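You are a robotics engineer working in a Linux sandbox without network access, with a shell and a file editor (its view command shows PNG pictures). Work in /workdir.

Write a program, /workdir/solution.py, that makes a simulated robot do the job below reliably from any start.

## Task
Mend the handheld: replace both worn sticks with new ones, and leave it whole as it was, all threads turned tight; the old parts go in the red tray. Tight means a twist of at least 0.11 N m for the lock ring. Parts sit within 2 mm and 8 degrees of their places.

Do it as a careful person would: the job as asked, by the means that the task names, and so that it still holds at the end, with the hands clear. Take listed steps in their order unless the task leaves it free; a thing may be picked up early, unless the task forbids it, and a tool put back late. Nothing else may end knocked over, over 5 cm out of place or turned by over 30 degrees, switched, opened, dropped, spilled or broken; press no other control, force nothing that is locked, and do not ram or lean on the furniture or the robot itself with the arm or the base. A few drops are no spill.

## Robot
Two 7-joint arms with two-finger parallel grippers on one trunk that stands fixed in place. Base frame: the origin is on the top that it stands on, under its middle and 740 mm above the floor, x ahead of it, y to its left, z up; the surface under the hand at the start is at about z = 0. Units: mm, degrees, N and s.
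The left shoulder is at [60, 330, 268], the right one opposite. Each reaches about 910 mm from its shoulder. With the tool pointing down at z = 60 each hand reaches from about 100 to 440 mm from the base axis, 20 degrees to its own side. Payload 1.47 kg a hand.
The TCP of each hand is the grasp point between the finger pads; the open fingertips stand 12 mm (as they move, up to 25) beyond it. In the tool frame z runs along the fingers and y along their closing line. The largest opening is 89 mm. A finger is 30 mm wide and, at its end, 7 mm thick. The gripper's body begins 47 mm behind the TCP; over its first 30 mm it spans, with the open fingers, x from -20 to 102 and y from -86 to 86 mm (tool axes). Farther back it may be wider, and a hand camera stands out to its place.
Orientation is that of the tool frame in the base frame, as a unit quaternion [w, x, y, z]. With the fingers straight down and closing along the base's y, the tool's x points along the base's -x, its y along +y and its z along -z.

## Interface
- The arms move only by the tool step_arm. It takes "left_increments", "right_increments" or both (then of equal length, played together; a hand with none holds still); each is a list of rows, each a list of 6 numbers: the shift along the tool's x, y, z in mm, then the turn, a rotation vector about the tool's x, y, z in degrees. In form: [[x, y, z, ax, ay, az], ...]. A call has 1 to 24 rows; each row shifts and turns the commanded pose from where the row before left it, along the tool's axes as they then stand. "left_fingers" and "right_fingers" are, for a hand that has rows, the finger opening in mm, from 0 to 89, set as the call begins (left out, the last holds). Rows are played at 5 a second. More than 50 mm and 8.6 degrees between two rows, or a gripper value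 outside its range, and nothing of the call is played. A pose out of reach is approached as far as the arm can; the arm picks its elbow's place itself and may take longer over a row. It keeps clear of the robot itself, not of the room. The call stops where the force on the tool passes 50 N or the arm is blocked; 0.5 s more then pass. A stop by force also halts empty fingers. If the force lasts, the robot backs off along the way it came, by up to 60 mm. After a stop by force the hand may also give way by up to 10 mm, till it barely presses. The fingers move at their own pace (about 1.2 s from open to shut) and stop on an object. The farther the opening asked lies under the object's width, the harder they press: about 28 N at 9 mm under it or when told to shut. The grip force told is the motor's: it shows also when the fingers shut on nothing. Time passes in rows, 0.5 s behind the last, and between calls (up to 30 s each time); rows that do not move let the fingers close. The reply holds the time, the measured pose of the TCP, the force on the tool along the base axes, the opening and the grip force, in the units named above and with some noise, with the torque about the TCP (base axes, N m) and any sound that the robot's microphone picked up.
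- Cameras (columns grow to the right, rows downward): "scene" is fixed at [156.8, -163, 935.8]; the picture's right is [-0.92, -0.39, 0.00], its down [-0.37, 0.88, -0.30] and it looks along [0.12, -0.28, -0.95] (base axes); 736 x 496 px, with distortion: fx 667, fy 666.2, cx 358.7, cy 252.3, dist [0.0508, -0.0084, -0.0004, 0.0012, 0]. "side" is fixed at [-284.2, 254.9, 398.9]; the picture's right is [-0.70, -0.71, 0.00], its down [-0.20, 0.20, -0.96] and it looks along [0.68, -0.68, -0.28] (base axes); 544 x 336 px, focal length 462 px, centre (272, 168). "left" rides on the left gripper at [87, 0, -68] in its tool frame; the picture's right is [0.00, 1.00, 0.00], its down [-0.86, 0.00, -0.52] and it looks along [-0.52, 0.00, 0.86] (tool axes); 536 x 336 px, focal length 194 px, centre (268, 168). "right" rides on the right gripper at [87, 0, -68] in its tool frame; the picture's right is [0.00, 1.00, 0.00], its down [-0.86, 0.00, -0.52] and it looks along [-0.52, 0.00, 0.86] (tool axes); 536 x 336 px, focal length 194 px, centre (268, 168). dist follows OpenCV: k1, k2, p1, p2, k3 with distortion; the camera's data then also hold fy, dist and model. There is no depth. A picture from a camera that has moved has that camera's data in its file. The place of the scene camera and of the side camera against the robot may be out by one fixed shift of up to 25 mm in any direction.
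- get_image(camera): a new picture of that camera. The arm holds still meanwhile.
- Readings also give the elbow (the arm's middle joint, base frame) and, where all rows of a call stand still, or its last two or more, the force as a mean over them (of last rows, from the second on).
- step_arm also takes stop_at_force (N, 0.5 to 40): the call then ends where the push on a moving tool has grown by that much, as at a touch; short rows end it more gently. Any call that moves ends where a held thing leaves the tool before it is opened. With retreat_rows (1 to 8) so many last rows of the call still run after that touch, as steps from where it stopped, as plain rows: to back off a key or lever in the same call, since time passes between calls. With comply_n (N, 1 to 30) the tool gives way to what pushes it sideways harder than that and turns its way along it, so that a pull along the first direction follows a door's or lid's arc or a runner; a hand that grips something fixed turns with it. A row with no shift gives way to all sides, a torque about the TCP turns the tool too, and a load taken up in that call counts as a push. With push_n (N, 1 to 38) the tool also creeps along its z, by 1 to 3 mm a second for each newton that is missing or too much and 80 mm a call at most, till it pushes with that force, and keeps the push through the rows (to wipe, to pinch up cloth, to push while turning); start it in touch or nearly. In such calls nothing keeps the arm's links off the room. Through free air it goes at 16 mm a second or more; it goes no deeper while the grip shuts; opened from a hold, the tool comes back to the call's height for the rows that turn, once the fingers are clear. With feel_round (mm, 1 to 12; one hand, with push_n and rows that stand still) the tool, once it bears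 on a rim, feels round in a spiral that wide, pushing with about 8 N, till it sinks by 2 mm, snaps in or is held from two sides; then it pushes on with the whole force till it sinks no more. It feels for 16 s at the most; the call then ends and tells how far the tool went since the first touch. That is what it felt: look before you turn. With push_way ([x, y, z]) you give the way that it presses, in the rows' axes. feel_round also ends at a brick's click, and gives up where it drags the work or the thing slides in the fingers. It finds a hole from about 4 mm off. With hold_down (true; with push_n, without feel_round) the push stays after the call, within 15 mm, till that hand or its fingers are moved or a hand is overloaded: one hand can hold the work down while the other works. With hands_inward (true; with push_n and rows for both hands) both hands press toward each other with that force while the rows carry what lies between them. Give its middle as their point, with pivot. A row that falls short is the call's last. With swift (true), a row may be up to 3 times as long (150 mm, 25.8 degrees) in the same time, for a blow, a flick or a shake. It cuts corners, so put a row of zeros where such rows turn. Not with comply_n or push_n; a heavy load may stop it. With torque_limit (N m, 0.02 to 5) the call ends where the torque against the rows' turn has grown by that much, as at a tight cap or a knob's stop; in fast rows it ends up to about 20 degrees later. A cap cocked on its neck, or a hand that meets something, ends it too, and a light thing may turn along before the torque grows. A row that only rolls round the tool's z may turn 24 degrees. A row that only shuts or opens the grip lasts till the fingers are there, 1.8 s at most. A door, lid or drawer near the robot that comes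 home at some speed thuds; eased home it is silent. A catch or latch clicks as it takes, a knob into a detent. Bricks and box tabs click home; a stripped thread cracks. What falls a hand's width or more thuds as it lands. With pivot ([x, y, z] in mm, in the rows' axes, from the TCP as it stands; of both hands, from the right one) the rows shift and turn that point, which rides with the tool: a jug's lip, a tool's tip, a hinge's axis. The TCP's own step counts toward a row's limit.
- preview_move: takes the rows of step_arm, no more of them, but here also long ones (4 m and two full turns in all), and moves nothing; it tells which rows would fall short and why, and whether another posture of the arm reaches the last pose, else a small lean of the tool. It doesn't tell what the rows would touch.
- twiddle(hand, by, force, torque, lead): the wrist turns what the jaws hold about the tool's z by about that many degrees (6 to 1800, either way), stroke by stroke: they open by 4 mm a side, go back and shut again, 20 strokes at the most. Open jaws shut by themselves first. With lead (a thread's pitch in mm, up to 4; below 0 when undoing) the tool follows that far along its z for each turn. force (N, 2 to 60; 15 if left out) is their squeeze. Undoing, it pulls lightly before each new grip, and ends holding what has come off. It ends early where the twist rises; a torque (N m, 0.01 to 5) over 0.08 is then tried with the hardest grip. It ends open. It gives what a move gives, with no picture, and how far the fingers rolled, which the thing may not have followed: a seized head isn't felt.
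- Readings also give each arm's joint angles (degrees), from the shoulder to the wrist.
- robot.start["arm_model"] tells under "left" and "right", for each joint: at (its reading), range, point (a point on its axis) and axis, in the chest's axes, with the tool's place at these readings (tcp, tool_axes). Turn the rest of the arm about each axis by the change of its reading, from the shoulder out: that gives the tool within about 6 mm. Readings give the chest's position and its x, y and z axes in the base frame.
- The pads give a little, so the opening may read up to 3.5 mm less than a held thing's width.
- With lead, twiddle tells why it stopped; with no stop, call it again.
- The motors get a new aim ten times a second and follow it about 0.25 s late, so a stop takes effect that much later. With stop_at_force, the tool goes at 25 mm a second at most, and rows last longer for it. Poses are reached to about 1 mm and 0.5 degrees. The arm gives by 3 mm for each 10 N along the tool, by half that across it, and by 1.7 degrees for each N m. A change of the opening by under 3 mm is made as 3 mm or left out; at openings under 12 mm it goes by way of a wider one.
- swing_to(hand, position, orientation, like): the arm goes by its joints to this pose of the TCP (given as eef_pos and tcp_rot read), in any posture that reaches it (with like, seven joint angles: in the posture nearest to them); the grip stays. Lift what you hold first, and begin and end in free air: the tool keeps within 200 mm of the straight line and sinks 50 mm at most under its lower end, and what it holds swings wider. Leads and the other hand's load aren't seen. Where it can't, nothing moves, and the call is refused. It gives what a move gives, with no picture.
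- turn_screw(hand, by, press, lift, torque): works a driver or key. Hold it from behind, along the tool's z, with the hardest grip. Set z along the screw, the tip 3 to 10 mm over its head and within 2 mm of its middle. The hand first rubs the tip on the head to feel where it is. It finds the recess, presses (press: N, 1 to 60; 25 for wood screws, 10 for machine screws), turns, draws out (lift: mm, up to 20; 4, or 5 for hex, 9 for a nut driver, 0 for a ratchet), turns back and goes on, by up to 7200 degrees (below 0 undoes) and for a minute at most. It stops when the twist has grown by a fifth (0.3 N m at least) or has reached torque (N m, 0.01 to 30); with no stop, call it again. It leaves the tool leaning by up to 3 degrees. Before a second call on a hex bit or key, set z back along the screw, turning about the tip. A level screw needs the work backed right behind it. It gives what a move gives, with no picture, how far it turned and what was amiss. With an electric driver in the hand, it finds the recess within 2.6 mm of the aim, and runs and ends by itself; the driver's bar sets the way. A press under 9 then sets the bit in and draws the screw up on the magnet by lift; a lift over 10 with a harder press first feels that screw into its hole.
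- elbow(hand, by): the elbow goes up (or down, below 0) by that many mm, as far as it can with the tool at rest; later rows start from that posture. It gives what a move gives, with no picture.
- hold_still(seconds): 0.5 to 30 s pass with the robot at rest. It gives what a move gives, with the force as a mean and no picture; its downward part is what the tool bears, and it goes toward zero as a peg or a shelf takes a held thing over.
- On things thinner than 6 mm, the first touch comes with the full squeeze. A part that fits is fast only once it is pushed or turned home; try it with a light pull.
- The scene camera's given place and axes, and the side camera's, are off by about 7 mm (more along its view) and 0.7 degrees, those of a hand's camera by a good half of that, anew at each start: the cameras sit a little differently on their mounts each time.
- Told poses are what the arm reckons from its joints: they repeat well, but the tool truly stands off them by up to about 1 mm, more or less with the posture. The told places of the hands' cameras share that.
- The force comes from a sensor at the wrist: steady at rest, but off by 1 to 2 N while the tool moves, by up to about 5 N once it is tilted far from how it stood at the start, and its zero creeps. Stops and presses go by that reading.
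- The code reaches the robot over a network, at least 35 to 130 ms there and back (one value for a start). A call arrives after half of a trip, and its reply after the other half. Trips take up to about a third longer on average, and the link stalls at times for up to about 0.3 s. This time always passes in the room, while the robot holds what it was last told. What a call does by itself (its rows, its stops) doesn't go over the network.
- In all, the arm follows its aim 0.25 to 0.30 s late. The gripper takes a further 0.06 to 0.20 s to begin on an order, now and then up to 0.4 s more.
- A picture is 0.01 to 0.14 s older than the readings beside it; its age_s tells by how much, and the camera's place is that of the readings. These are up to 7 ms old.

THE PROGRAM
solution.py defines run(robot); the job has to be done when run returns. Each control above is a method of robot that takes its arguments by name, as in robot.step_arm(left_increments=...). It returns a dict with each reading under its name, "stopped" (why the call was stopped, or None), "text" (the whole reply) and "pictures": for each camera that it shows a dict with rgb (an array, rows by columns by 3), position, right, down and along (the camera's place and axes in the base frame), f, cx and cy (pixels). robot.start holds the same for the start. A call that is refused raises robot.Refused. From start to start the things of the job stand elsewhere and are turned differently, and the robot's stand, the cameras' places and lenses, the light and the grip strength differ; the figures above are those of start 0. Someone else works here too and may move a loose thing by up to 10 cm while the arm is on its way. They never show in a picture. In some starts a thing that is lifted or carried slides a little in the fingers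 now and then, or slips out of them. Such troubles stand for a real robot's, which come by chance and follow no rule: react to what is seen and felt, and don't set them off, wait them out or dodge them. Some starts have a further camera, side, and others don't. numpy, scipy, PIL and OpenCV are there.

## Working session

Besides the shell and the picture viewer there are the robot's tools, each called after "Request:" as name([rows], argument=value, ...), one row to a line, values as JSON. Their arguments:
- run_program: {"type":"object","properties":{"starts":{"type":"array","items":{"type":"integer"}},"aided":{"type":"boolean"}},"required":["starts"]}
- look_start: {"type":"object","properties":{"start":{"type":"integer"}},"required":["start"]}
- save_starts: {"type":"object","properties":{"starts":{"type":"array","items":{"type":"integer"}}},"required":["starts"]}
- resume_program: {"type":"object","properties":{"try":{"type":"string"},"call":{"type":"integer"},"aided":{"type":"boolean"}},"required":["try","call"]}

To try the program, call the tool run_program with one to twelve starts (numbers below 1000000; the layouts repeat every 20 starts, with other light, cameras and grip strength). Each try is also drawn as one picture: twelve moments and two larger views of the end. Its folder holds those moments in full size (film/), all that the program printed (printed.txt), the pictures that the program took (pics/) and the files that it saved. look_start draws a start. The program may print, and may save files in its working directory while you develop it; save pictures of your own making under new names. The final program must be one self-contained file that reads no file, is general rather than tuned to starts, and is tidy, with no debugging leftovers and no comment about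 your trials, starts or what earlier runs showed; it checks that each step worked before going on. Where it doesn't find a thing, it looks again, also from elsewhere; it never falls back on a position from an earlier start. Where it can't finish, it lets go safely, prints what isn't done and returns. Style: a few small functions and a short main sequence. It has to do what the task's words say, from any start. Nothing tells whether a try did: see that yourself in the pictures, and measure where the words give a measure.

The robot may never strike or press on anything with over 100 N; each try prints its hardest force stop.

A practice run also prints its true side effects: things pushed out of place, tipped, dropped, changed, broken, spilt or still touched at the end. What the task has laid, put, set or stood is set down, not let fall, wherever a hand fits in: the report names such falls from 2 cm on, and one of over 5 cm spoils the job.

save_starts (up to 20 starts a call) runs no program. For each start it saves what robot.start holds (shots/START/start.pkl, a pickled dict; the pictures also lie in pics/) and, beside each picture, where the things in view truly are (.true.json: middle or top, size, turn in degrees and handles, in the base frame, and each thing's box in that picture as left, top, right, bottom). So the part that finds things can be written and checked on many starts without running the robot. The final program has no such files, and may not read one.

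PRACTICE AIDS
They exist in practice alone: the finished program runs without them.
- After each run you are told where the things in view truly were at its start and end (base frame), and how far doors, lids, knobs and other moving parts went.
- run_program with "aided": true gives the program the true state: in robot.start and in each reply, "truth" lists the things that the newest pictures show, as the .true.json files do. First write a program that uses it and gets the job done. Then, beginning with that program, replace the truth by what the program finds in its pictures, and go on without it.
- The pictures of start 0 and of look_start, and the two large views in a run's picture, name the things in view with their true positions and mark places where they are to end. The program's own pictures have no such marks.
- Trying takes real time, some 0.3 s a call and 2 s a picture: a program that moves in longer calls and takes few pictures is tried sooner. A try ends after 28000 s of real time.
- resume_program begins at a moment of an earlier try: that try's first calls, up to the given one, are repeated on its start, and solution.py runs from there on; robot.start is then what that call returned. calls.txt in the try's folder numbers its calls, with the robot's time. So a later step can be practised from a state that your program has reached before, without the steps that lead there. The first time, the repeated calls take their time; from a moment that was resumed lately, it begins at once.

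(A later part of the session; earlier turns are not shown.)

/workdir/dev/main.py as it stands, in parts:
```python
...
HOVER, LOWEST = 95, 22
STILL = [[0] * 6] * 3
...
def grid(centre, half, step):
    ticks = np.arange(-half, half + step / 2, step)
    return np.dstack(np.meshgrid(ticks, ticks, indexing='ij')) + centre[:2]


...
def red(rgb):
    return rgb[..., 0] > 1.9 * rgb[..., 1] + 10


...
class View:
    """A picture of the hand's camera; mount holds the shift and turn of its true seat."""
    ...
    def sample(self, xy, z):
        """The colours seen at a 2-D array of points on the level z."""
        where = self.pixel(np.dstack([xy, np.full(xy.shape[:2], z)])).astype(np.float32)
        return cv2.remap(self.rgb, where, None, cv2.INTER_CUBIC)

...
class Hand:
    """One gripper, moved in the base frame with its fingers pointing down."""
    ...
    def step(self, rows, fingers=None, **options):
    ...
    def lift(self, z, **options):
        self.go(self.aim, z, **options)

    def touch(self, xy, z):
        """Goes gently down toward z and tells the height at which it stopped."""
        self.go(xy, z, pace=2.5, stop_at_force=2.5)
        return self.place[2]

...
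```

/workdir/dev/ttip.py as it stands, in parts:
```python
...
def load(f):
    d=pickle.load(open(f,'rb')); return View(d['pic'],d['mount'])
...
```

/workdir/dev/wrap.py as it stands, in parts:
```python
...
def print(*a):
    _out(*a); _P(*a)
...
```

Request:
run_program(starts=[376,377,378,379,380,381,382,383,384,385,391,393])

```text
start 376: the program ran to its end; ended at 508 s after 337 calls; force stops 0; side effects: none; picture: runs/052_start376/film.png
truly, at the start (base frame, mm): new stick middle [407.0, -118.0, 22.0], turned -98.0 degrees; new stick middle [399.0, -172.0, 22.0], turned -98.0 degrees; lock ring middle [292.0, -171.0, 33.0], turned -90.0 degrees; lock ring middle [292.0, -339.0, 33.0], turned -90.0 degrees; worn stick middle [290.0, -171.0, 32.0], turned -90.0 degrees; worn stick middle [290.0, -339.0, 32.0], turned -90.0 degrees; red tray top [396.0, -337.0, 4.0], turned -94.0 degrees; handheld middle [280.0, -255.0, 20.0], turned -90.0 degrees; red tray middle [396.0, -337.0, 9.0], turned -94.0 degrees; blue plug middle [370.0, -4.0, 6.0], turned -180.0 degrees; red plug middle [327.0, -4.0, 6.0], turned -180.0 degrees; green tray middle [405.0, -145.0, 6.0], turned -98.0 degrees; yellow plug middle [284.0, -4.0, 6.0], turned -180.0 degrees; drift logger middle [488.0, 102.0, 33.0], turned -90.0 degrees; green plug middle [241.0, -4.0, 6.0], turned -180.0 degrees; leaflet middle [571.0, -261.0, 133.0], turned -87.0 degrees
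truly, at the end (base frame, mm): new stick middle [290.0, -171.0, 32.0], turned -90.0 degrees; new stick middle [290.0, -339.0, 32.0], turned -91.0 degrees; lock ring middle [293.0, -171.0, 33.0], turned -57.0 degrees; lock ring middle [291.0, -339.0, 33.0], turned -64.0 degrees; worn stick middle [392.0, -364.0, 22.0], turned -141.0 degrees; worn stick middle [396.0, -314.0, 22.0], turned -104.0 degrees; red tray top [396.0, -337.0, 4.0], turned -94.0 degrees; handheld middle [280.0, -255.0, 20.0], turned -90.0 degrees; red tray middle [396.0, -337.0, 9.0], turned -94.0 degrees; green tray middle [405.0, -145.0, 6.0], turned -98.0 degrees; leaflet middle [571.0, -261.0, 133.0], turned -87.0 degrees; stick jig middle [488.0, 268.0, 45.0], turned -90.0 degrees; yellow plug middle [284.0, -4.0, 6.0], turned -180.0 degrees; red plug middle [327.0, -4.0, 6.0], turned -180.0 degrees; green plug middle [241.0, -4.0, 6.0], turned -180.0 degrees; blue plug middle [370.0, -4.0, 6.0], turned -180.0 degrees
Both sticks are replaced and both lock rings are tight.

start 377: the program ran to its end; ended at 489 s after 336 calls; force stops 0; side effects: none; picture: runs/052_start377/film.png
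truly, at the start (base frame, mm): new stick middle [360.0, -78.0, 22.0], turned -97.0 degrees; new stick middle [353.0, -131.0, 22.0], turned -97.0 degrees; lock ring middle [242.0, -121.0, 33.0], turned -90.0 degrees; lock ring middle [242.0, -289.0, 33.0], turned -90.0 degrees; worn stick middle [240.0, -121.0, 32.0], turned -90.0 degrees; worn stick middle [240.0, -289.0, 32.0], turned -90.0 degrees; red tray top [363.0, -280.0, 4.0], turned -86.0 degrees; green tray middle [358.0, -105.0, 6.0], turned -97.0 degrees; leaflet middle [537.0, -216.0, 133.0], turned -94.0 degrees; blue plug middle [320.0, 46.0, 6.0], turned -180.0 degrees; red plug middle [277.0, 46.0, 6.0], turned -180.0 degrees; red tray middle [363.0, -280.0, 9.0], turned -86.0 degrees; drift logger middle [438.0, 152.0, 33.0], turned -90.0 degrees; handheld middle [230.0, -205.0, 20.0], turned -90.0 degrees; yellow plug middle [234.0, 46.0, 6.0], turned -180.0 degrees; green plug middle [191.0, 46.0, 6.0], turned -180.0 degrees
truly, at the end (base frame, mm): new stick middle [241.0, -121.0, 32.0], turned -91.0 degrees; new stick middle [239.0, -289.0, 32.0], turned -91.0 degrees; lock ring middle [243.0, -121.0, 33.0], turned -37.0 degrees; lock ring middle [241.0, -289.0, 33.0], turned -56.0 degrees; worn stick middle [361.0, -306.0, 22.0], turned -145.0 degrees; worn stick middle [360.0, -257.0, 22.0], turned -108.0 degrees; red tray top [363.0, -280.0, 4.0], turned -86.0 degrees; handheld middle [230.0, -205.0, 20.0], turned -90.0 degrees; red tray middle [363.0, -280.0, 9.0], turned -86.0 degrees; green tray middle [358.0, -105.0, 6.0], turned -97.0 degrees; leaflet middle [537.0, -216.0, 133.0], turned -94.0 degrees; stick jig middle [438.0, 318.0, 45.0], turned -90.0 degrees; drift logger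 middle [438.0, 152.0, 33.0], turned -90.0 degrees; yellow plug middle [234.0, 46.0, 6.0], turned -180.0 degrees; wiring chart middle [586.0, 235.0, 133.0], turned -90.0 degrees; red plug middle [277.0, 46.0, 6.0], turned -180.0 degrees
Both sticks are replaced and both lock rings are tight.

start 378: the program ran to its end; ended at 487 s after 334 calls; force stops 0; side effects: none; picture: runs/052_start378/film.png
truly, at the start (base frame, mm): new stick middle [360.0, -189.0, 22.0], turned -99.0 degrees; new stick middle [352.0, -242.0, 22.0], turned -99.0 degrees; lock ring middle [242.0, -171.0, 33.0], turned -90.0 degrees; lock ring middle [242.0, -339.0, 33.0], turned -90.0 degrees; worn stick middle [240.0, -171.0, 32.0], turned -90.0 degrees; worn stick middle [240.0, -339.0, 32.0], turned -90.0 degrees; red tray top [354.0, -377.0, 4.0], turned 81.0 degrees; blue plug middle [320.0, -5.0, 6.0], turned -180.0 degrees; drift logger middle [438.0, 102.0, 33.0], turned -90.0 degrees; red plug middle [277.0, -5.0, 6.0], turned -180.0 degrees; leaflet middle [523.0, -255.0, 133.0], turned -91.0 degrees; yellow plug middle [234.0, -5.0, 6.0], turned -180.0 degrees; green tray middle [358.0, -216.0, 6.0], turned -99.0 degrees; green plug middle [191.0, -5.0, 6.0], turned -180.0 degrees; red tray middle [354.0, -377.0, 9.0], turned 81.0 degrees; wiring chart middle [586.0, 185.0, 133.0], turned -90.0 degrees
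truly, at the end (base frame, mm): new stick middle [241.0, -170.0, 32.0], turned -92.0 degrees; new stick middle [240.0, -338.0, 32.0], turned -91.0 degrees; lock ring middle [243.0, -171.0, 33.0], turned -46.0 degrees; lock ring middle [241.0, -339.0, 33.0], turned -60.0 degrees; worn stick middle [347.0, -402.0, 22.0], turned -146.0 degrees; worn stick middle [356.0, -354.0, 22.0], turned -112.0 degrees; red tray top [354.0, -377.0, 4.0], turned 81.0 degrees; handheld middle [230.0, -255.0, 20.0], turned -90.0 degrees; red tray middle [354.0, -377.0, 9.0], turned 81.0 degrees; green tray middle [358.0, -216.0, 6.0], turned -99.0 degrees; leaflet middle [523.0, -255.0, 133.0], turned -91.0 degrees; stick jig middle [438.0, 268.0, 45.0], turned -90.0 degrees; yellow plug middle [234.0, -5.0, 6.0], turned -180.0 degrees; red plug middle [277.0, -5.0, 6.0], turned -180.0 degrees; blue plug middle [320.0, -5.0, 6.0], turned -180.0 degrees; wiring chart middle [586.0, 185.0, 133.0], turned -90.0 degrees
Both sticks are replaced and both lock rings are tight.

start 379: the program ran to its end; ended at 482 s after 336 calls; force stops 0; side effects: none; picture: runs/052_start379/film.png
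truly, at the start (base frame, mm): new stick middle [373.0, -160.0, 22.0], turned -97.0 degrees; new stick middle [367.0, -214.0, 22.0], turned -97.0 degrees; lock ring middle [242.0, -171.0, 33.0], turned -90.0 degrees; lock ring middle [242.0, -339.0, 33.0], turned -90.0 degrees; worn stick middle [240.0, -171.0, 32.0], turned -90.0 degrees; worn stick middle [240.0, -339.0, 32.0], turned -90.0 degrees; red tray top [351.0, -372.0, 4.0], turned 94.0 degrees; drift logger middle [438.0, 102.0, 33.0], turned -90.0 degrees; blue plug middle [320.0, -4.0, 6.0], turned -180.0 degrees; green tray middle [372.0, -187.0, 6.0], turned -97.0 degrees; red plug middle [277.0, -4.0, 6.0], turned -180.0 degrees; wiring chart middle [586.0, 185.0, 133.0], turned -90.0 degrees; leaflet middle [527.0, -318.0, 133.0], turned -90.0 degrees; yellow plug middle [234.0, -4.0, 6.0], turned -180.0 degrees; red tray middle [351.0, -372.0, 9.0], turned 94.0 degrees; green plug middle [191.0, -4.0, 6.0], turned -180.0 degrees
truly, at the end (base frame, mm): new stick middle [241.0, -171.0, 32.0], turned -91.0 degrees; new stick middle [239.0, -339.0, 32.0], turned -91.0 degrees; lock ring middle [243.0, -171.0, 33.0], turned -34.0 degrees; lock ring middle [241.0, -339.0, 33.0], turned -62.0 degrees; worn stick middle [349.0, -397.0, 22.0], turned -154.0 degrees; worn stick middle [348.0, -350.0, 22.0], turned -109.0 degrees; red tray top [351.0, -372.0, 4.0], turned 94.0 degrees; handheld middle [230.0, -255.0, 20.0], turned -90.0 degrees; red tray middle [351.0, -372.0, 9.0], turned 94.0 degrees; green tray middle [372.0, -187.0, 6.0], turned -97.0 degrees; leaflet middle [527.0, -318.0, 133.0], turned -90.0 degrees; stick jig middle [438.0, 268.0, 45.0], turned -90.0 degrees; yellow plug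 middle [234.0, -4.0, 6.0], turned -180.0 degrees; red plug middle [277.0, -4.0, 6.0], turned -180.0 degrees; green plug middle [191.0, -4.0, 6.0], turned -180.0 degrees; blue plug middle [320.0, -4.0, 6.0], turned -180.0 degrees
Both sticks are replaced and both lock rings are tight.

start 380: the program ran to its end; ended at 507 s after 344 calls; force stops 0; side effects: none; picture: runs/052_start380/film.png
truly, at the start (base frame, mm): new stick middle [344.0, -170.0, 22.0], turned -70.0 degrees; new stick middle [363.0, -220.0, 22.0], turned -70.0 degrees; lock ring middle [242.0, -221.0, 33.0], turned -90.0 degrees; lock ring middle [242.0, -389.0, 33.0], turned -90.0 degrees; worn stick middle [240.0, -221.0, 32.0], turned -90.0 degrees; worn stick middle [240.0, -389.0, 32.0], turned -90.0 degrees; red tray top [378.0, -414.0, 4.0], turned -91.0 degrees; drift logger middle [438.0, 52.0, 33.0], turned -90.0 degrees; blue plug middle [320.0, -55.0, 6.0], turned -180.0 degrees; red plug middle [277.0, -55.0, 6.0], turned -180.0 degrees; red tray middle [378.0, -414.0, 9.0], turned -91.0 degrees; green tray middle [355.0, -194.0, 6.0], turned -70.0 degrees; leaflet middle [568.0, -348.0, 133.0], turned -88.0 degrees; yellow plug middle [234.0, -55.0, 6.0], turned -180.0 degrees; wiring chart middle [586.0, 135.0, 133.0], turned -90.0 degrees; green plug middle [191.0, -55.0, 6.0], turned -180.0 degrees
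truly, at the end (base frame, mm): new stick middle [241.0, -221.0, 32.0], turned -89.0 degrees; new stick middle [239.0, -389.0, 32.0], turned -88.0 degrees; lock ring middle [243.0, -221.0, 33.0], turned -60.0 degrees; lock ring middle [241.0, -389.0, 33.0], turned -60.0 degrees; worn stick middle [375.0, -439.0, 22.0], turned -151.0 degrees; worn stick middle [376.0, -391.0, 22.0], turned -102.0 degrees; red tray top [378.0, -414.0, 4.0], turned -91.0 degrees; handheld middle [230.0, -305.0, 20.0], turned -90.0 degrees; red tray middle [378.0, -414.0, 9.0], turned -91.0 degrees; green tray middle [356.0, -195.0, 6.0], turned -69.0 degrees; leaflet middle [568.0, -348.0, 133.0], turned -88.0 degrees; stick jig middle [438.0, 218.0, 45.0], turned -90.0 degrees; yellow plug middle [234.0, -55.0, 6.0], turned -180.0 degrees; red plug middle [277.0, -55.0, 6.0], turned -180.0 degrees; green plug middle [191.0, -55.0, 6.0], turned -180.0 degrees; blue plug middle [320.0, -55.0, 6.0], turned -180.0 degrees
Both sticks are replaced and both lock rings are tight.

start 381: the program ran to its end; ended at 520 s after 339 calls; force stops 0; side effects: none; picture: runs/052_start381/film.png
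truly, at the start (base frame, mm): new stick middle [347.0, -33.0, 22.0], turned -90.0 degrees; new stick middle [346.0, -87.0, 22.0], turned -90.0 degrees; lock ring middle [242.0, -121.0, 33.0], turned -90.0 degrees; lock ring middle [242.0, -289.0, 33.0], turned -90.0 degrees; worn stick middle [240.0, -121.0, 32.0], turned -90.0 degrees; worn stick middle [240.0, -289.0, 32.0], turned -90.0 degrees; red tray top [388.0, -269.0, 4.0], turned -80.0 degrees; leaflet middle [550.0, -244.0, 133.0], turned -90.0 degrees; green tray middle [348.0, -60.0, 6.0], turned -90.0 degrees; blue plug middle [320.0, 46.0, 6.0], turned -180.0 degrees; drift logger middle [438.0, 152.0, 33.0], turned -90.0 degrees; red plug middle [277.0, 46.0, 6.0], turned -180.0 degrees; red tray middle [388.0, -269.0, 9.0], turned -80.0 degrees; handheld middle [230.0, -205.0, 20.0], turned -90.0 degrees; yellow plug middle [234.0, 46.0, 6.0], turned -180.0 degrees; wiring chart middle [586.0, 235.0, 133.0], turned -90.0 degrees
truly, at the end (base frame, mm): new stick middle [241.0, -120.0, 32.0], turned -90.0 degrees; new stick middle [240.0, -288.0, 32.0], turned -91.0 degrees; lock ring middle [243.0, -121.0, 33.0], turned -44.0 degrees; lock ring middle [241.0, -289.0, 33.0], turned -57.0 degrees; worn stick middle [388.0, -296.0, 22.0], turned -144.0 degrees; worn stick middle [382.0, -247.0, 22.0], turned -108.0 degrees; red tray top [388.0, -269.0, 4.0], turned -80.0 degrees; handheld middle [230.0, -204.0, 20.0], turned -90.0 degrees; red tray middle [388.0, -269.0, 9.0], turned -80.0 degrees; green tray middle [348.0, -60.0, 6.0], turned -90.0 degrees; leaflet middle [550.0, -244.0, 133.0], turned -90.0 degrees; stick jig middle [438.0, 318.0, 45.0], turned -90.0 degrees; drift logger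 middle [438.0, 152.0, 33.0], turned -90.0 degrees; yellow plug middle [234.0, 46.0, 6.0], turned -180.0 degrees; red plug middle [277.0, 46.0, 6.0], turned -180.0 degrees; wiring chart middle [586.0, 235.0, 133.0], turned -90.0 degrees
Both sticks are replaced and both lock rings are tight.

start 382: the program ran to its end; ended at 509 s after 335 calls; force stops 0; side effects: none; picture: runs/052_start382/film.png
truly, at the start (base frame, mm): new stick middle [352.0, -82.0, 22.0], turned -71.0 degrees; new stick middle [369.0, -133.0, 22.0], turned -71.0 degrees; lock ring middle [242.0, -121.0, 33.0], turned -90.0 degrees; lock ring middle [242.0, -289.0, 33.0], turned -90.0 degrees; worn stick middle [240.0, -121.0, 32.0], turned -90.0 degrees; worn stick middle [240.0, -289.0, 32.0], turned -90.0 degrees; red tray top [394.0, -251.0, 4.0], turned 149.0 degrees; drift logger middle [438.0, 152.0, 33.0], turned -90.0 degrees; green tray middle [362.0, -107.0, 6.0], turned -71.0 degrees; blue plug middle [320.0, 46.0, 6.0], turned -180.0 degrees; leaflet middle [584.0, -235.0, 133.0], turned -90.0 degrees; red plug middle [277.0, 46.0, 6.0], turned -180.0 degrees; wiring chart middle [586.0, 235.0, 133.0], turned -90.0 degrees; red tray middle [394.0, -251.0, 9.0], turned 149.0 degrees; yellow plug middle [234.0, 46.0, 6.0], turned -180.0 degrees; green plug middle [191.0, 46.0, 6.0], turned -180.0 degrees
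truly, at the end (base frame, mm): new stick middle [240.0, -289.0, 32.0], turned -91.0 degrees; new stick middle [240.0, -121.0, 32.0], turned -91.0 degrees; lock ring middle [243.0, -121.0, 33.0], turned -65.0 degrees; lock ring middle [241.0, -289.0, 33.0], turned -54.0 degrees; worn stick middle [413.0, -265.0, 22.0], turned -141.0 degrees; worn stick middle [371.0, -240.0, 22.0], turned -104.0 degrees; red tray top [394.0, -251.0, 4.0], turned 149.0 degrees; handheld middle [230.0, -205.0, 20.0], turned -90.0 degrees; red tray middle [394.0, -251.0, 9.0], turned 149.0 degrees; green tray middle [362.0, -107.0, 6.0], turned -71.0 degrees; stick jig middle [438.0, 318.0, 45.0], turned -90.0 degrees; leaflet middle [584.0, -235.0, 133.0], turned -90.0 degrees; drift logger middle [438.0, 152.0, 33.0], turned -90.0 degrees; yellow plug middle [234.0, 46.0, 6.0], turned -180.0 degrees; wiring chart middle [586.0, 235.0, 133.0], turned -90.0 degrees; red plug middle [277.0, 46.0, 6.0], turned -180.0 degrees
Both sticks are replaced and both lock rings are tight.

start 383: the program ran to its end; ended at 498 s after 337 calls; force stops 0; side effects: none; picture: runs/052_start383/film.png
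truly, at the start (base frame, mm): new stick middle [439.0, -237.0, 22.0], turned -96.0 degrees; new stick middle [434.0, -291.0, 22.0], turned -96.0 degrees; lock ring middle [292.0, -221.0, 33.0], turned -90.0 degrees; lock ring middle [292.0, -389.0, 33.0], turned -90.0 degrees; worn stick middle [290.0, -221.0, 32.0], turned -90.0 degrees; worn stick middle [290.0, -389.0, 32.0], turned -90.0 degrees; red tray top [418.0, -424.0, 4.0], turned 87.0 degrees; red tray middle [418.0, -424.0, 9.0], turned 87.0 degrees; drift logger middle [488.0, 52.0, 33.0], turned -90.0 degrees; wiring chart middle [636.0, 135.0, 133.0], turned -90.0 degrees; blue plug middle [370.0, -54.0, 6.0], turned -180.0 degrees; leaflet middle [619.0, -331.0, 133.0], turned -89.0 degrees; red plug middle [327.0, -54.0, 6.0], turned -180.0 degrees; handheld middle [280.0, -305.0, 20.0], turned -90.0 degrees; yellow plug middle [284.0, -54.0, 6.0], turned -180.0 degrees; stick jig middle [488.0, 218.0, 45.0], turned -90.0 degrees
truly, at the end (base frame, mm): new stick middle [291.0, -221.0, 32.0], turned -92.0 degrees; new stick middle [289.0, -389.0, 32.0], turned -90.0 degrees; lock ring middle [293.0, -221.0, 33.0], turned -67.0 degrees; lock ring middle [292.0, -389.0, 33.0], turned -57.0 degrees; worn stick middle [415.0, -450.0, 22.0], turned -145.0 degrees; worn stick middle [418.0, -402.0, 22.0], turned -105.0 degrees; red tray top [418.0, -424.0, 4.0], turned 87.0 degrees; handheld middle [280.0, -305.0, 20.0], turned -90.0 degrees; red tray middle [418.0, -424.0, 9.0], turned 87.0 degrees; green tray middle [438.0, -264.0, 6.0], turned -96.0 degrees; leaflet middle [619.0, -331.0, 133.0], turned -89.0 degrees; stick jig middle [488.0, 218.0, 45.0], turned -90.0 degrees; yellow plug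 middle [284.0, -54.0, 6.0], turned -180.0 degrees; red plug middle [327.0, -54.0, 6.0], turned -180.0 degrees; green plug middle [241.0, -54.0, 6.0], turned -180.0 degrees; blue plug middle [370.0, -54.0, 6.0], turned -180.0 degrees
Both sticks are replaced and both lock rings are tight.

start 384: the program ran to its end; ended at 488 s after 343 calls; force stops 0; side effects: none; picture: runs/052_start384/film.png
truly, at the start (base frame, mm): new stick middle [369.0, -115.0, 22.0], turned -68.0 degrees; new stick middle [389.0, -165.0, 22.0], turned -68.0 degrees; lock ring middle [242.0, -121.0, 33.0], turned -90.0 degrees; lock ring middle [242.0, -289.0, 33.0], turned -90.0 degrees; worn stick middle [240.0, -121.0, 32.0], turned -90.0 degrees; worn stick middle [240.0, -289.0, 32.0], turned -90.0 degrees; red tray top [365.0, -293.0, 4.0], turned 26.0 degrees; green tray middle [381.0, -140.0, 6.0], turned -68.0 degrees; blue plug middle [320.0, 46.0, 6.0], turned -180.0 degrees; red plug middle [277.0, 46.0, 6.0], turned -180.0 degrees; drift logger middle [438.0, 152.0, 33.0], turned -90.0 degrees; leaflet middle [564.0, -250.0, 133.0], turned -90.0 degrees; yellow plug middle [234.0, 46.0, 6.0], turned -180.0 degrees; red tray middle [365.0, -293.0, 9.0], turned 26.0 degrees; handheld middle [230.0, -205.0, 20.0], turned -90.0 degrees; green plug middle [191.0, 46.0, 6.0], turned -180.0 degrees
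truly, at the end (base frame, mm): new stick middle [240.0, -288.0, 32.0], turned -90.0 degrees; new stick middle [241.0, -120.0, 32.0], turned -90.0 degrees; lock ring middle [242.0, -120.0, 33.0], turned -61.0 degrees; lock ring middle [241.0, -288.0, 33.0], turned -53.0 degrees; worn stick middle [339.0, -305.0, 22.0], turned -146.0 degrees; worn stick middle [385.0, -283.0, 22.0], turned -110.0 degrees; red tray top [365.0, -293.0, 4.0], turned 26.0 degrees; handheld middle [230.0, -204.0, 20.0], turned -90.0 degrees; red tray middle [365.0, -293.0, 9.0], turned 26.0 degrees; green tray middle [381.0, -140.0, 6.0], turned -68.0 degrees; leaflet middle [564.0, -250.0, 133.0], turned -90.0 degrees; stick jig middle [438.0, 318.0, 45.0], turned -90.0 degrees; drift logger middle [438.0, 152.0, 33.0], turned -90.0 degrees; yellow plug middle [234.0, 46.0, 6.0], turned -180.0 degrees; red plug middle [277.0, 46.0, 6.0], turned -180.0 degrees; wiring chart middle [586.0, 235.0, 133.0], turned -90.0 degrees
Both sticks are replaced and both lock rings are tight.

start 385: the program ran to its end; ended at 496 s after 346 calls; force stops 0; side effects: none; picture: runs/052_start385/film.png
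truly, at the start (base frame, mm): new stick middle [393.0, -100.0, 22.0], turned -81.0 degrees; new stick middle [401.0, -153.0, 22.0], turned -81.0 degrees; lock ring middle [292.0, -171.0, 33.0], turned -90.0 degrees; lock ring middle [292.0, -339.0, 33.0], turned -90.0 degrees; worn stick middle [290.0, -171.0, 32.0], turned -90.0 degrees; worn stick middle [290.0, -339.0, 32.0], turned -90.0 degrees; red tray top [416.0, -356.0, 4.0], turned -92.0 degrees; drift logger middle [488.0, 102.0, 33.0], turned -90.0 degrees; blue plug middle [370.0, -5.0, 6.0], turned -180.0 degrees; green tray middle [399.0, -126.0, 6.0], turned -81.0 degrees; red plug middle [327.0, -5.0, 6.0], turned -180.0 degrees; yellow plug middle [284.0, -5.0, 6.0], turned -180.0 degrees; handheld middle [280.0, -255.0, 20.0], turned -90.0 degrees; red tray middle [416.0, -356.0, 9.0], turned -92.0 degrees; wiring chart middle [636.0, 185.0, 133.0], turned -90.0 degrees; green plug middle [241.0, -5.0, 6.0], turned -180.0 degrees
truly, at the end (base frame, mm): new stick middle [291.0, -171.0, 32.0], turned -91.0 degrees; new stick middle [290.0, -339.0, 32.0], turned -90.0 degrees; lock ring middle [293.0, -171.0, 33.0], turned -57.0 degrees; lock ring middle [291.0, -339.0, 33.0], turned -39.0 degrees; worn stick middle [411.0, -383.0, 22.0], turned -143.0 degrees; worn stick middle [414.0, -333.0, 22.0], turned -107.0 degrees; red tray top [416.0, -356.0, 4.0], turned -92.0 degrees; handheld middle [280.0, -255.0, 20.0], turned -90.0 degrees; red tray middle [416.0, -356.0, 9.0], turned -92.0 degrees; green tray middle [401.0, -127.0, 6.0], turned -82.0 degrees; leaflet middle [587.0, -290.0, 133.0], turned -95.0 degrees; stick jig middle [488.0, 268.0, 45.0], turned -90.0 degrees; yellow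 plug middle [284.0, -5.0, 6.0], turned -180.0 degrees; red plug middle [327.0, -5.0, 6.0], turned -180.0 degrees; green plug middle [241.0, -5.0, 6.0], turned -180.0 degrees; blue plug middle [370.0, -5.0, 6.0], turned -180.0 degrees
Both sticks are replaced and both lock rings are tight.

start 391: the program ran to its end; ended at 347 s after 240 calls; force stops 0; side effects: none; picture: runs/052_start391/film.png
truly, at the start (base frame, mm): new stick middle [295.0, -164.0, 22.0], turned -86.0 degrees; new stick middle [299.0, -218.0, 22.0], turned -86.0 degrees; lock ring middle [192.0, -221.0, 33.0], turned -90.0 degrees; lock ring middle [192.0, -389.0, 33.0], turned -90.0 degrees; worn stick middle [190.0, -221.0, 32.0], turned -90.0 degrees; worn stick middle [190.0, -389.0, 32.0], turned -90.0 degrees; red tray top [301.0, -410.0, 4.0], turned -90.0 degrees; leaflet middle [464.0, -340.0, 133.0], turned -88.0 degrees; drift logger middle [388.0, 52.0, 33.0], turned -90.0 degrees; wiring chart middle [536.0, 135.0, 133.0], turned -90.0 degrees; blue plug middle [270.0, -55.0, 6.0], turned -180.0 degrees; red plug middle [227.0, -55.0, 6.0], turned -180.0 degrees; green tray middle [299.0, -191.0, 6.0], turned -86.0 degrees; yellow plug middle [184.0, -55.0, 6.0], turned -180.0 degrees; stick jig middle [388.0, 218.0, 45.0], turned -90.0 degrees; green plug middle [141.0, -55.0, 6.0], turned -180.0 degrees
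truly, at the end (base frame, mm): new stick middle [298.0, -166.0, 22.0], turned -87.0 degrees; new stick middle [301.0, -220.0, 22.0], turned -87.0 degrees; lock ring middle [169.0, -132.0, 6.0], turned -82.0 degrees; lock ring middle [227.0, -120.0, 6.0], turned -23.0 degrees; worn stick middle [298.0, -438.0, 22.0], turned -163.0 degrees; worn stick middle [190.0, -389.0, 32.0], turned -90.0 degrees; red tray top [301.0, -411.0, 4.0], turned -90.0 degrees; handheld middle [180.0, -305.0, 20.0], turned -90.0 degrees; red tray middle [301.0, -411.0, 9.0], turned -90.0 degrees; green tray middle [301.0, -193.0, 6.0], turned -87.0 degrees; leaflet middle [464.0, -340.0, 133.0], turned -88.0 degrees; stick jig middle [388.0, 218.0, 45.0], turned -90.0 degrees; yellow plug middle [184.0, -55.0, 6.0], turned -180.0 degrees; red plug middle [227.0, -55.0, 6.0], turned -180.0 degrees; green plug middle [141.0, -55.0, 6.0], turned -180.0 degrees; wiring chart middle [536.0, 135.0, 133.0], turned -90.0 degrees
bin_worn_stick: something is in the way of the worn stick
bin_worn_stick: something is in the way of the worn stick
bin_worn_stick: something is in the way of the worn stick
bin_worn_stick: something is in the way of the worn stick
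bin_worn_stick: something is in the way of the worn stick
Stopped: bin_worn_stick failed. Not done: bin_worn_stick (right), fit_new_stick (left), fit_new_stick (right), fit_ring (left), fit_ring (right).

start 393: the program ran to its end; ended at 505 s after 337 calls; force stops 0; side effects: none; picture: runs/052_start393/film.png
truly, at the start (base frame, mm): new stick middle [305.0, -76.0, 22.0], turned -93.0 degrees; new stick middle [302.0, -130.0, 22.0], turned -93.0 degrees; lock ring middle [192.0, -121.0, 33.0], turned -90.0 degrees; lock ring middle [192.0, -289.0, 33.0], turned -90.0 degrees; worn stick middle [190.0, -121.0, 32.0], turned -90.0 degrees; worn stick middle [190.0, -289.0, 32.0], turned -90.0 degrees; red tray top [289.0, -251.0, 4.0], turned -80.0 degrees; leaflet middle [475.0, -247.0, 133.0], turned -86.0 degrees; green tray middle [305.0, -103.0, 6.0], turned -93.0 degrees; red tray middle [289.0, -251.0, 9.0], turned -80.0 degrees; drift logger middle [388.0, 152.0, 33.0], turned -90.0 degrees; blue plug middle [270.0, 45.0, 6.0], turned -180.0 degrees; red plug middle [227.0, 45.0, 6.0], turned -180.0 degrees; handheld middle [180.0, -205.0, 20.0], turned -90.0 degrees; wiring chart middle [536.0, 235.0, 133.0], turned -90.0 degrees; yellow plug middle [184.0, 45.0, 6.0], turned -180.0 degrees
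truly, at the end (base frame, mm): new stick middle [191.0, -120.0, 32.0], turned -89.0 degrees; new stick middle [189.0, -288.0, 32.0], turned -90.0 degrees; lock ring middle [193.0, -121.0, 33.0], turned -35.0 degrees; lock ring middle [191.0, -289.0, 33.0], turned -56.0 degrees; worn stick middle [293.0, -277.0, 22.0], turned -144.0 degrees; worn stick middle [285.0, -229.0, 22.0], turned -103.0 degrees; red tray top [289.0, -251.0, 4.0], turned -80.0 degrees; handheld middle [180.0, -205.0, 20.0], turned -90.0 degrees; red tray middle [289.0, -251.0, 9.0], turned -80.0 degrees; green tray middle [305.0, -103.0, 6.0], turned -93.0 degrees; leaflet middle [475.0, -247.0, 133.0], turned -86.0 degrees; stick jig middle [388.0, 318.0, 45.0], turned -90.0 degrees; wiring chart middle [536.0, 235.0, 133.0], turned -90.0 degrees; drift logger middle [388.0, 152.0, 33.0], turned -90.0 degrees; yellow plug middle [184.0, 45.0, 6.0], turned -180.0 degrees; red plug middle [227.0, 45.0, 6.0], turned -180.0 degrees
Both sticks are replaced and both lock rings are tight.
```

View /workdir/runs/052_start391/film.png

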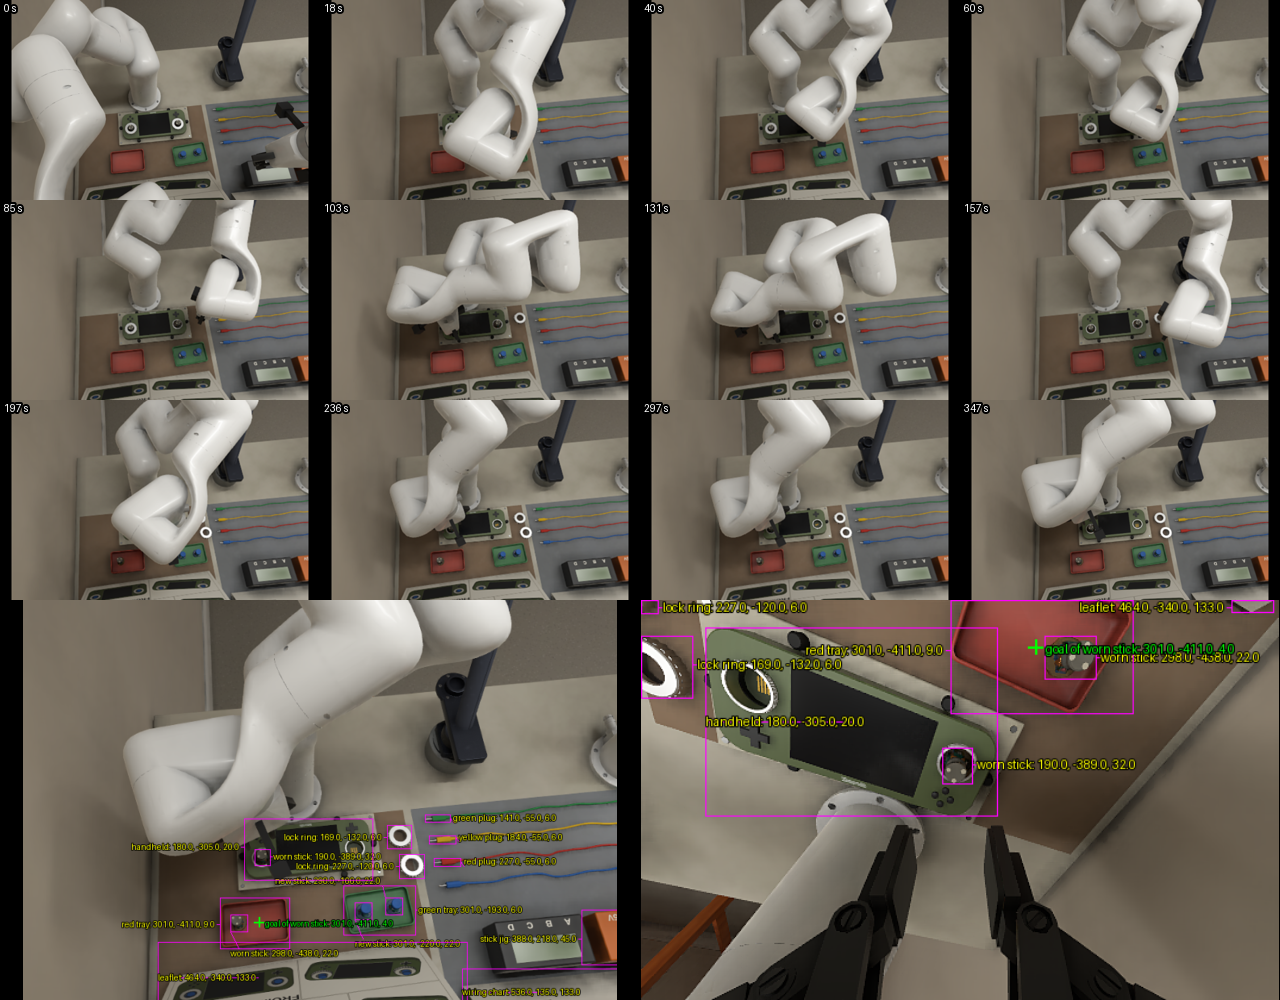

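```bash
cd /workdir; sed -n 105,170p runs/052_start391/calls.txt | tr '\n' ';'; echo; python - <<'E'
from PIL import Image, ImageDraw
import glob,json
fs=sorted(glob.glob('runs/052_start391/pics/*_right.png'))
print([f.split('/')[-1][:3] for f in fs])
names=fs[17:29]
W,H=536,336
im=Image.new('RGB',(W*3,H*((len(names)+2)//3)))
for i,f in enumerate(names):
    p=Image.open(f).convert('RGB'); j=json.load(open(f[:-4]+'.json'))
    ImageDraw.Draw(p).text((4,4),f.split('/')[-1]+str([round(x) for x in j['position']]),fill=(255,0,255))
    im.paste(p,(W*(i%3),H*(i//3)))
im.save('v/a.png')
E
```

```text
105 171.7 s get_image;106 173.3 s step_arm;107 173.4 s get_image;108 176.7 s step_arm;109 176.8 s get_image;110 177.7 s step_arm;111 178.5 s step_arm;112 180.8 s step_arm;113 182.2 s step_arm;114 183.7 s step_arm;115 186.3 s step_arm;116 186.4 s get_image;117 187.5 s step_arm;118 188.3 s step_arm;119 190.9 s step_arm;120 192.2 s step_arm;121 193.3 s step_arm;122 194.2 s step_arm;123 196.0 s step_arm;124 196.1 s get_image;125 197.0 s step_arm;126 197.8 s step_arm;127 197.9 s get_image;128 199.8 s step_arm;129 199.9 s get_image;130 203.0 s step_arm;131 203.1 s get_image;132 206.2 s step_arm;133 207.0 s step_arm;134 209.3 s step_arm;135 210.9 s step_arm;136 212.4 s step_arm;137 213.6 s step_arm;138 213.8 s get_image;139 214.8 s step_arm;140 215.7 s step_arm;141 216.7 s step_arm;142 217.7 s step_arm;143 218.6 s step_arm;144 220.0 s step_arm;145 223.1 s step_arm;146 224.4 s step_arm;147 225.3 s step_arm;148 226.2 s step_arm;149 227.8 s step_arm;150 227.9 s get_image;151 229.9 s step_arm;152 230.0 s get_image;153 233.1 s step_arm;154 233.2 s get_image;155 236.2 s step_arm;156 237.1 s step_arm;157 239.4 s step_arm;158 241.0 s step_arm;159 242.5 s step_arm;160 243.7 s step_arm;161 243.8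 s get_image;162 244.9 s step_arm;163 245.7 s step_arm;164 246.8 s step_arm;165 247.8 s step_arm;166 248.7 s step_arm;167 250.3 s step_arm;168 253.3 s step_arm;169 254.5 s step_arm;170 255.4 s step_arm;
['000', '015', '017', '020', '022', '024', '027', '029', '032', '066', '075', '078', '080', '083', '116', '125', '127', '130', '132', '135', '143', '151', '155', '157', '159', '167', '180', '182', '184', '192', '205', '207', '209', '217', '230', '232', '234', '242', '255', '257', '259', '267']
```

View /workdir/v/a.png

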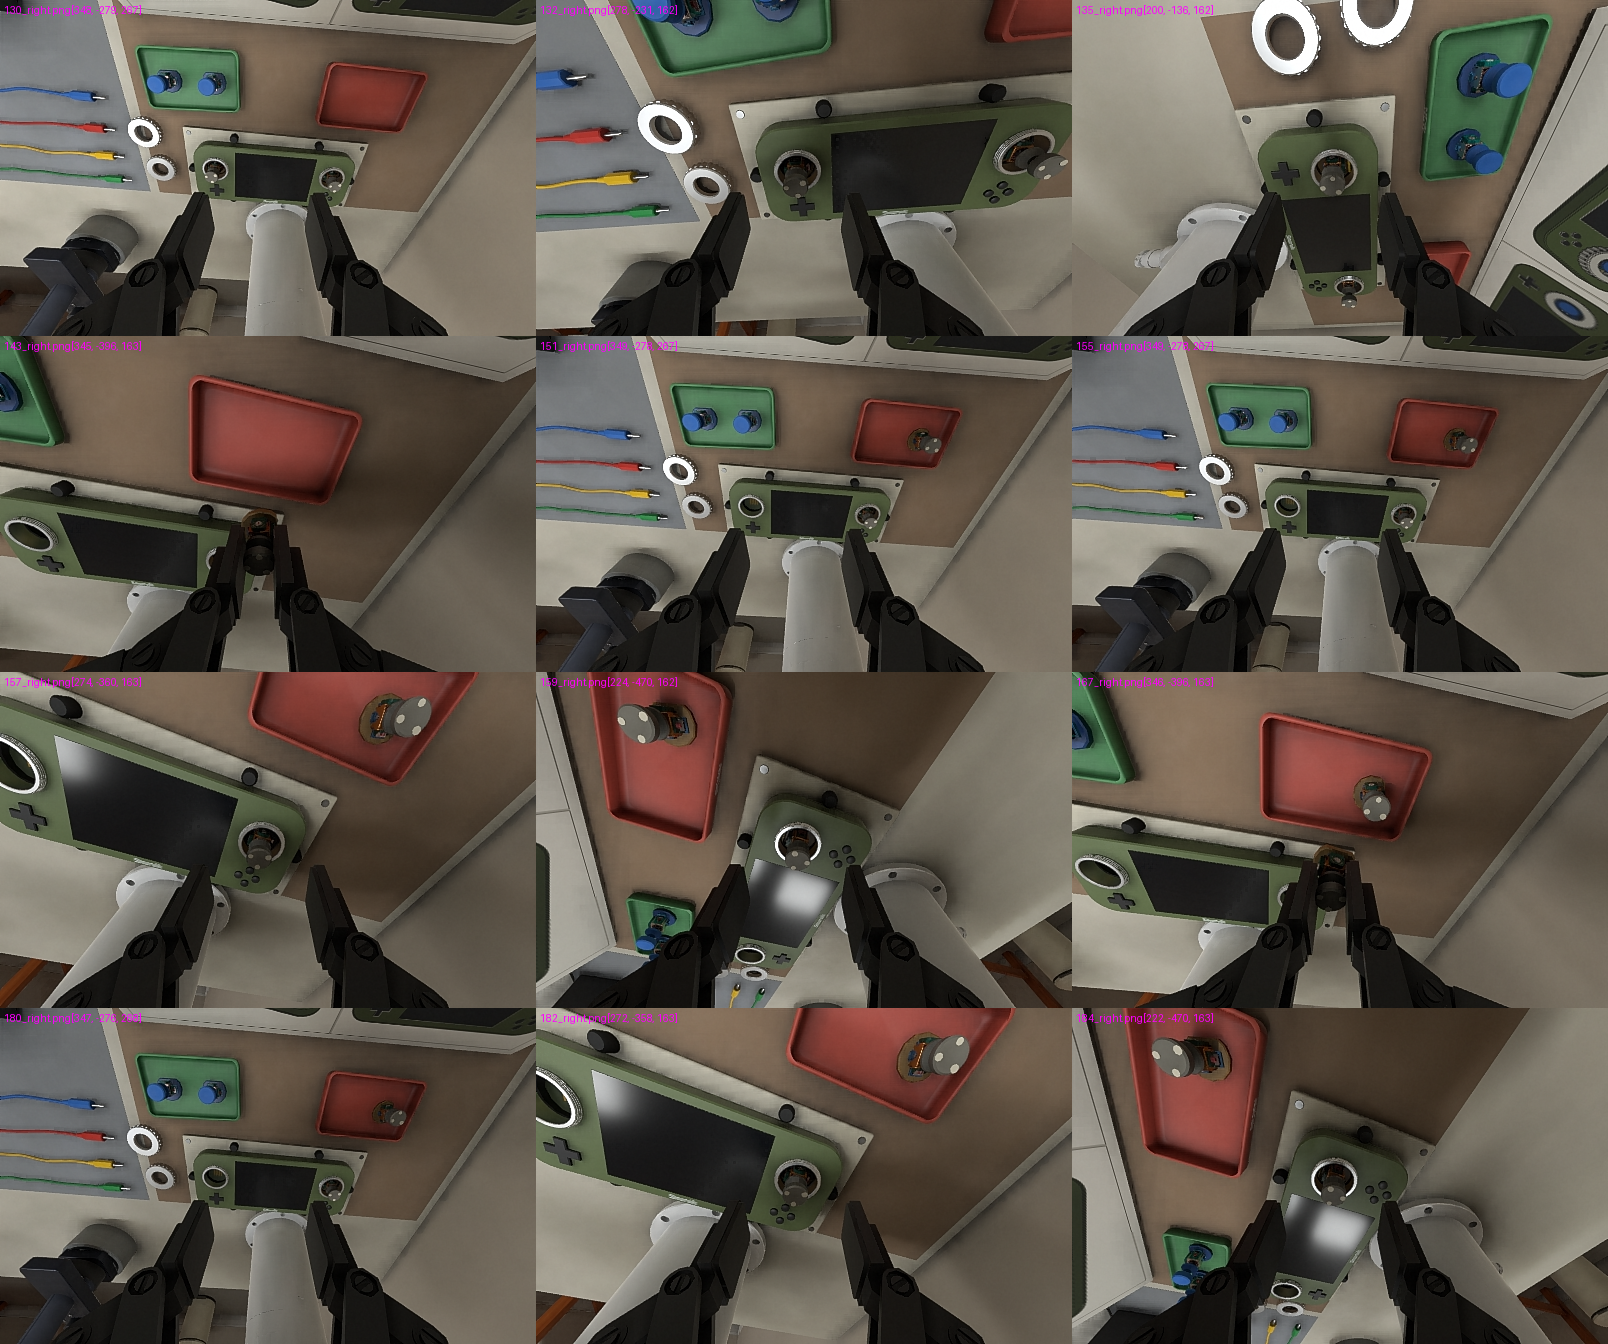

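```bash
cd /workdir; cp dev/main.py dev/main_v8.py; cat > dev/exp15.py <<'E'

def run(robot):
    np.set_printoptions(precision=1, suppress=True, linewidth=200)
    real = robot.step_arm
    def step_arm(**k):
        r = real(**k)
        print(r['t'], r['right_eef_pos'], 'F', r['right_ft_force'], 'T', r['right_ft_torque'], 'J', r['right_joint angles'], 'E', r['right_elbow'], r['stopped'])
        return r
    robot.step_arm = step_arm
    hand = Hand(robot, 'right')
    print(hand.place, hand.yaw, hand.force, robot.start['right_ft_force'])
    xy = hand.place[:2]
    hand.step(STILL)
    hand.lift(68.5)
    hand.step(STILL)
    for _ in range(3):
        z = hand.touch(xy, LOWEST)
        hand.step(STILL)
        for cam in ('scene', 'right'):
            robot.get_image(camera=cam)
        if z < 55: break
E
cat dev/main.py dev/exp15.py > solution.py
```

```text
(no output)
```

Request:
resume_program(try="052_start391", call=139)

```text
start 391: the program ran to its end; ended at 226 s after 15 calls; force stops 0; side effects: hh worn1 is still touched; picture: runs/053_start391/film.png
truly, at the start (base frame, mm): new stick middle [295.0, -164.0, 22.0], turned -86.0 degrees; new stick middle [299.0, -218.0, 22.0], turned -86.0 degrees; lock ring middle [192.0, -221.0, 33.0], turned -90.0 degrees; lock ring middle [192.0, -389.0, 33.0], turned -90.0 degrees; worn stick middle [190.0, -221.0, 32.0], turned -90.0 degrees; worn stick middle [190.0, -389.0, 32.0], turned -90.0 degrees; red tray top [301.0, -410.0, 4.0], turned -90.0 degrees; leaflet middle [464.0, -340.0, 133.0], turned -88.0 degrees; drift logger middle [388.0, 52.0, 33.0], turned -90.0 degrees; wiring chart middle [536.0, 135.0, 133.0], turned -90.0 degrees; blue plug middle [270.0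, -55.0, 6.0], turned -180.0 degrees; red plug middle [227.0, -55.0, 6.0], turned -180.0 degrees; green tray middle [299.0, -191.0, 6.0], turned -86.0 degrees; yellow plug middle [184.0, -55.0, 6.0], turned -180.0 degrees; stick jig middle [388.0, 218.0, 45.0], turned -90.0 degrees; green plug middle [141.0, -55.0, 6.0], turned -180.0 degrees
truly, at the end (base frame, mm): new stick middle [298.0, -166.0, 22.0], turned -87.0 degrees; new stick middle [301.0, -220.0, 22.0], turned -87.0 degrees; lock ring middle [169.0, -132.0, 6.0], turned -82.0 degrees; lock ring middle [227.0, -120.0, 6.0], turned -23.0 degrees; worn stick middle [299.0, -435.0, 22.0], turned -163.0 degrees; worn stick middle [301.0, -439.0, 59.0], turned -100.0 degrees; red tray top [302.0, -410.0, 4.0], turned -90.0 degrees; red tray middle [302.0, -410.0, 9.0], turned -90.0 degrees; leaflet middle [464.0, -340.0, 133.0], turned -88.0 degrees; handheld middle [180.0, -305.0, 20.0], turned -90.0 degrees; green tray middle [301.0, -193.0, 6.0], turned -87.0 degrees; stick jig middle [388.0, 218.0, 45.0], turned -90.0 degrees; wiring chart middle [536.0, 135.0, 133.0], turned -90.0 degrees; blue plug middle [270.0, -55.0, 6.0], turned -180.0 degrees; red plug middle [227.0, -55.0, 6.0], turned -180.0 degrees; drift logger middle [388.0, 52.0, 33.0], turned -90.0 degrees
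[ 300.6 -436.2   96.2] -168.8639075924579 -0.2 [0.1, -0.3, -0.2]
216.1 [300.4, -436.0, 96.2] F [-0.3, -0.3, 0.0] T [0.04, -0.04, 0.0] J [55.7, 18.1, -90.7, 140.6, -153.0, -43.0, 113.5] E [154.1, -285.0, 547.0] None
217.1 [301.9, -437.2, 79.8] F [-2.5, 1.5, 35.4] T [0.21, 0.14, 0.01] J [47.8, 18.6, -83.4, 141.4, -150.0, -40.4, 110.1] E [165.0, -292.0, 543.9] None
218.4 [302.7, -437.7, 79.7] F [-1.3, 1.0, 35.2] T [0.17, 0.12, 0.01] J [47.8, 18.7, -83.3, 141.3, -150.0, -40.4, 110.2] E [165.0, -290.9, 544.2] None
219.4 [303.1, -438.1, 80.5] F [0.0, -0.2, 4.8] T [0.1, 0.01, 0.0] J [48.1, 18.6, -83.8, 141.3, -149.9, -40.5, 110.2] E [165.0, -290.9, 544.2] stopped in row 2 (right hand): the force on the tool changed by as much as was asked; the commanded pose now lies on the row's line, as far along as the tool got
220.6 [303.1, -438.0, 80.5] F [0.1, -0.6, 5.2] T [0.03, -0.03, 0.0] J [48.1, 18.6, -83.8, 141.3, -149.9, -40.5, 110.2] E [165.0, -290.9, 544.2] None
221.9 [303.2, -438.2, 80.6] F [-0.3, -0.2, 3.5] T [0.07, -0.03, 0.01] J [48.0, 18.8, -83.7, 141.2, -149.8, -40.6, 110.0] E [165.0, -290.9, 544.2] stopped in row 2 (right hand): the force on the tool changed by as much as was asked; the commanded pose now lies on the row's line, as far along as the tool got
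223.2 [303.3, -438.3, 80.6] F [-0.2, -0.2, 3.3] T [0.06, -0.02, 0.01] J [48.0, 18.8, -83.7, 141.2, -149.8, -40.6, 110.0] E [165.0, -290.9, 544.2] None
224.4 [303.2, -438.4, 80.6] F [0.1, -0.2, 3.0] T [0.1, -0.06, 0.0] J [48.1, 18.8, -83.9, 141.2, -149.8, -40.6, 110.0] E [165.0, -290.9, 544.2] stopped in row 2 (right hand): the force on the tool changed by as much as was asked; the commanded pose now lies on the row's line, as far along as the tool got
225.7 [303.2, -438.4, 80.6] F [-0.1, -0.4, 3.1] T [0.08, -0.05, 0.01] J [48.1, 18.8, -83.9, 141.2, -149.8, -40.6, 110.0] E [165.0, -290.9, 544.2] None
```

```bash
cd /workdir; cp dev/main.py solution.py; cat runs/052_start391/pics/167_right.json; cat > dev/tred.py <<'E'
import sys; sys.path.insert(0,'dev')
from main import *
import json, glob, pickle
from PIL import Image
def load(f):
    j=json.load(open(f[:-4]+'.json')); j['rgb']=np.array(Image.open(f).convert('RGB'))
    return j
if __name__=='__main__':
    out=[]
    for n in ('130','143','167'):
        p=load(f'runs/052_start391/pics/{n}_right.png')
        if 'f' not in p: print(p.keys())
        v=View(p,np.zeros(6))
        xy=grid(np.array([301.,-410]),80,0.5)
        rgb=v.sample(xy,6)
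        ratio=rgb[...,0]/(rgb[...,1]+1)
        out.append(np.vstack([np.clip(rgb,0,255),np.dstack([red(rgb)*255]*3),np.dstack([np.clip((ratio-1)*128,0,255)]*3)]))
        print(n,[ (rgb[160,k].round(), ratio[160,k].round(2)) for k in (60,110,160,210,260,310)], rgb[5,160])
    Image.fromarray(np.hstack(out).astype(np.uint8)).save('v/a.png')
E
python dev/tred.py
```

```text
{"position": [345.8, -396.2, 163.0], "right": [0.1921, -0.9814, 0.0005], "down": [-0.8392, -0.164, 0.5185], "along": [-0.5087, -0.1, -0.855], "f": 193.9, "cx": 268.0, "cy": 168.0, "age_s": 0.028}130 [(array([108.,  56.,  50.], dtype=float32), np.float32(1.92)), (array([121.,  52.,  43.], dtype=float32), np.float32(2.28)), (array([123.,  54.,  43.], dtype=float32), np.float32(2.24)), (array([118.,  52.,  41.], dtype=float32), np.float32(2.24)), (array([84., 35., 28.], dtype=float32), np.float32(2.32)), (array([95., 78., 64.], dtype=float32), np.float32(1.2))] [72.49885  69.602234 58.13292 ]
143 [(array([83., 34., 27.], dtype=float32), np.float32(2.36)), (array([127.,  60.,  52.], dtype=float32), np.float32(2.08)), (array([143.,  71.,  63.], dtype=float32), np.float32(1.99)), (array([147.,  74.,  66.], dtype=float32), np.float32(1.95)), (array([128.,  68.,  62.], dtype=float32), np.float32(1.86)), (array([110.,  94.,  77.], dtype=float32), np.float32(1.17))] [13.309723  11.873802   5.4964905]
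167 [(array([59., 23., 18.], dtype=float32), np.float32(2.44)), (array([47., 38., 31.], dtype=float32), np.float32(1.19)), (array([144.,  73.,  65.], dtype=float32), np.float32(1.95)), (array([163.,  83.,  73.], dtype=float32), np.float32(1.95)), (array([144.,  75.,  69.], dtype=float32), np.float32(1.9)), (array([123., 103.,  84.], dtype=float32), np.float32(1.18))] [6.3588343 8.605148  3.0793257]
```

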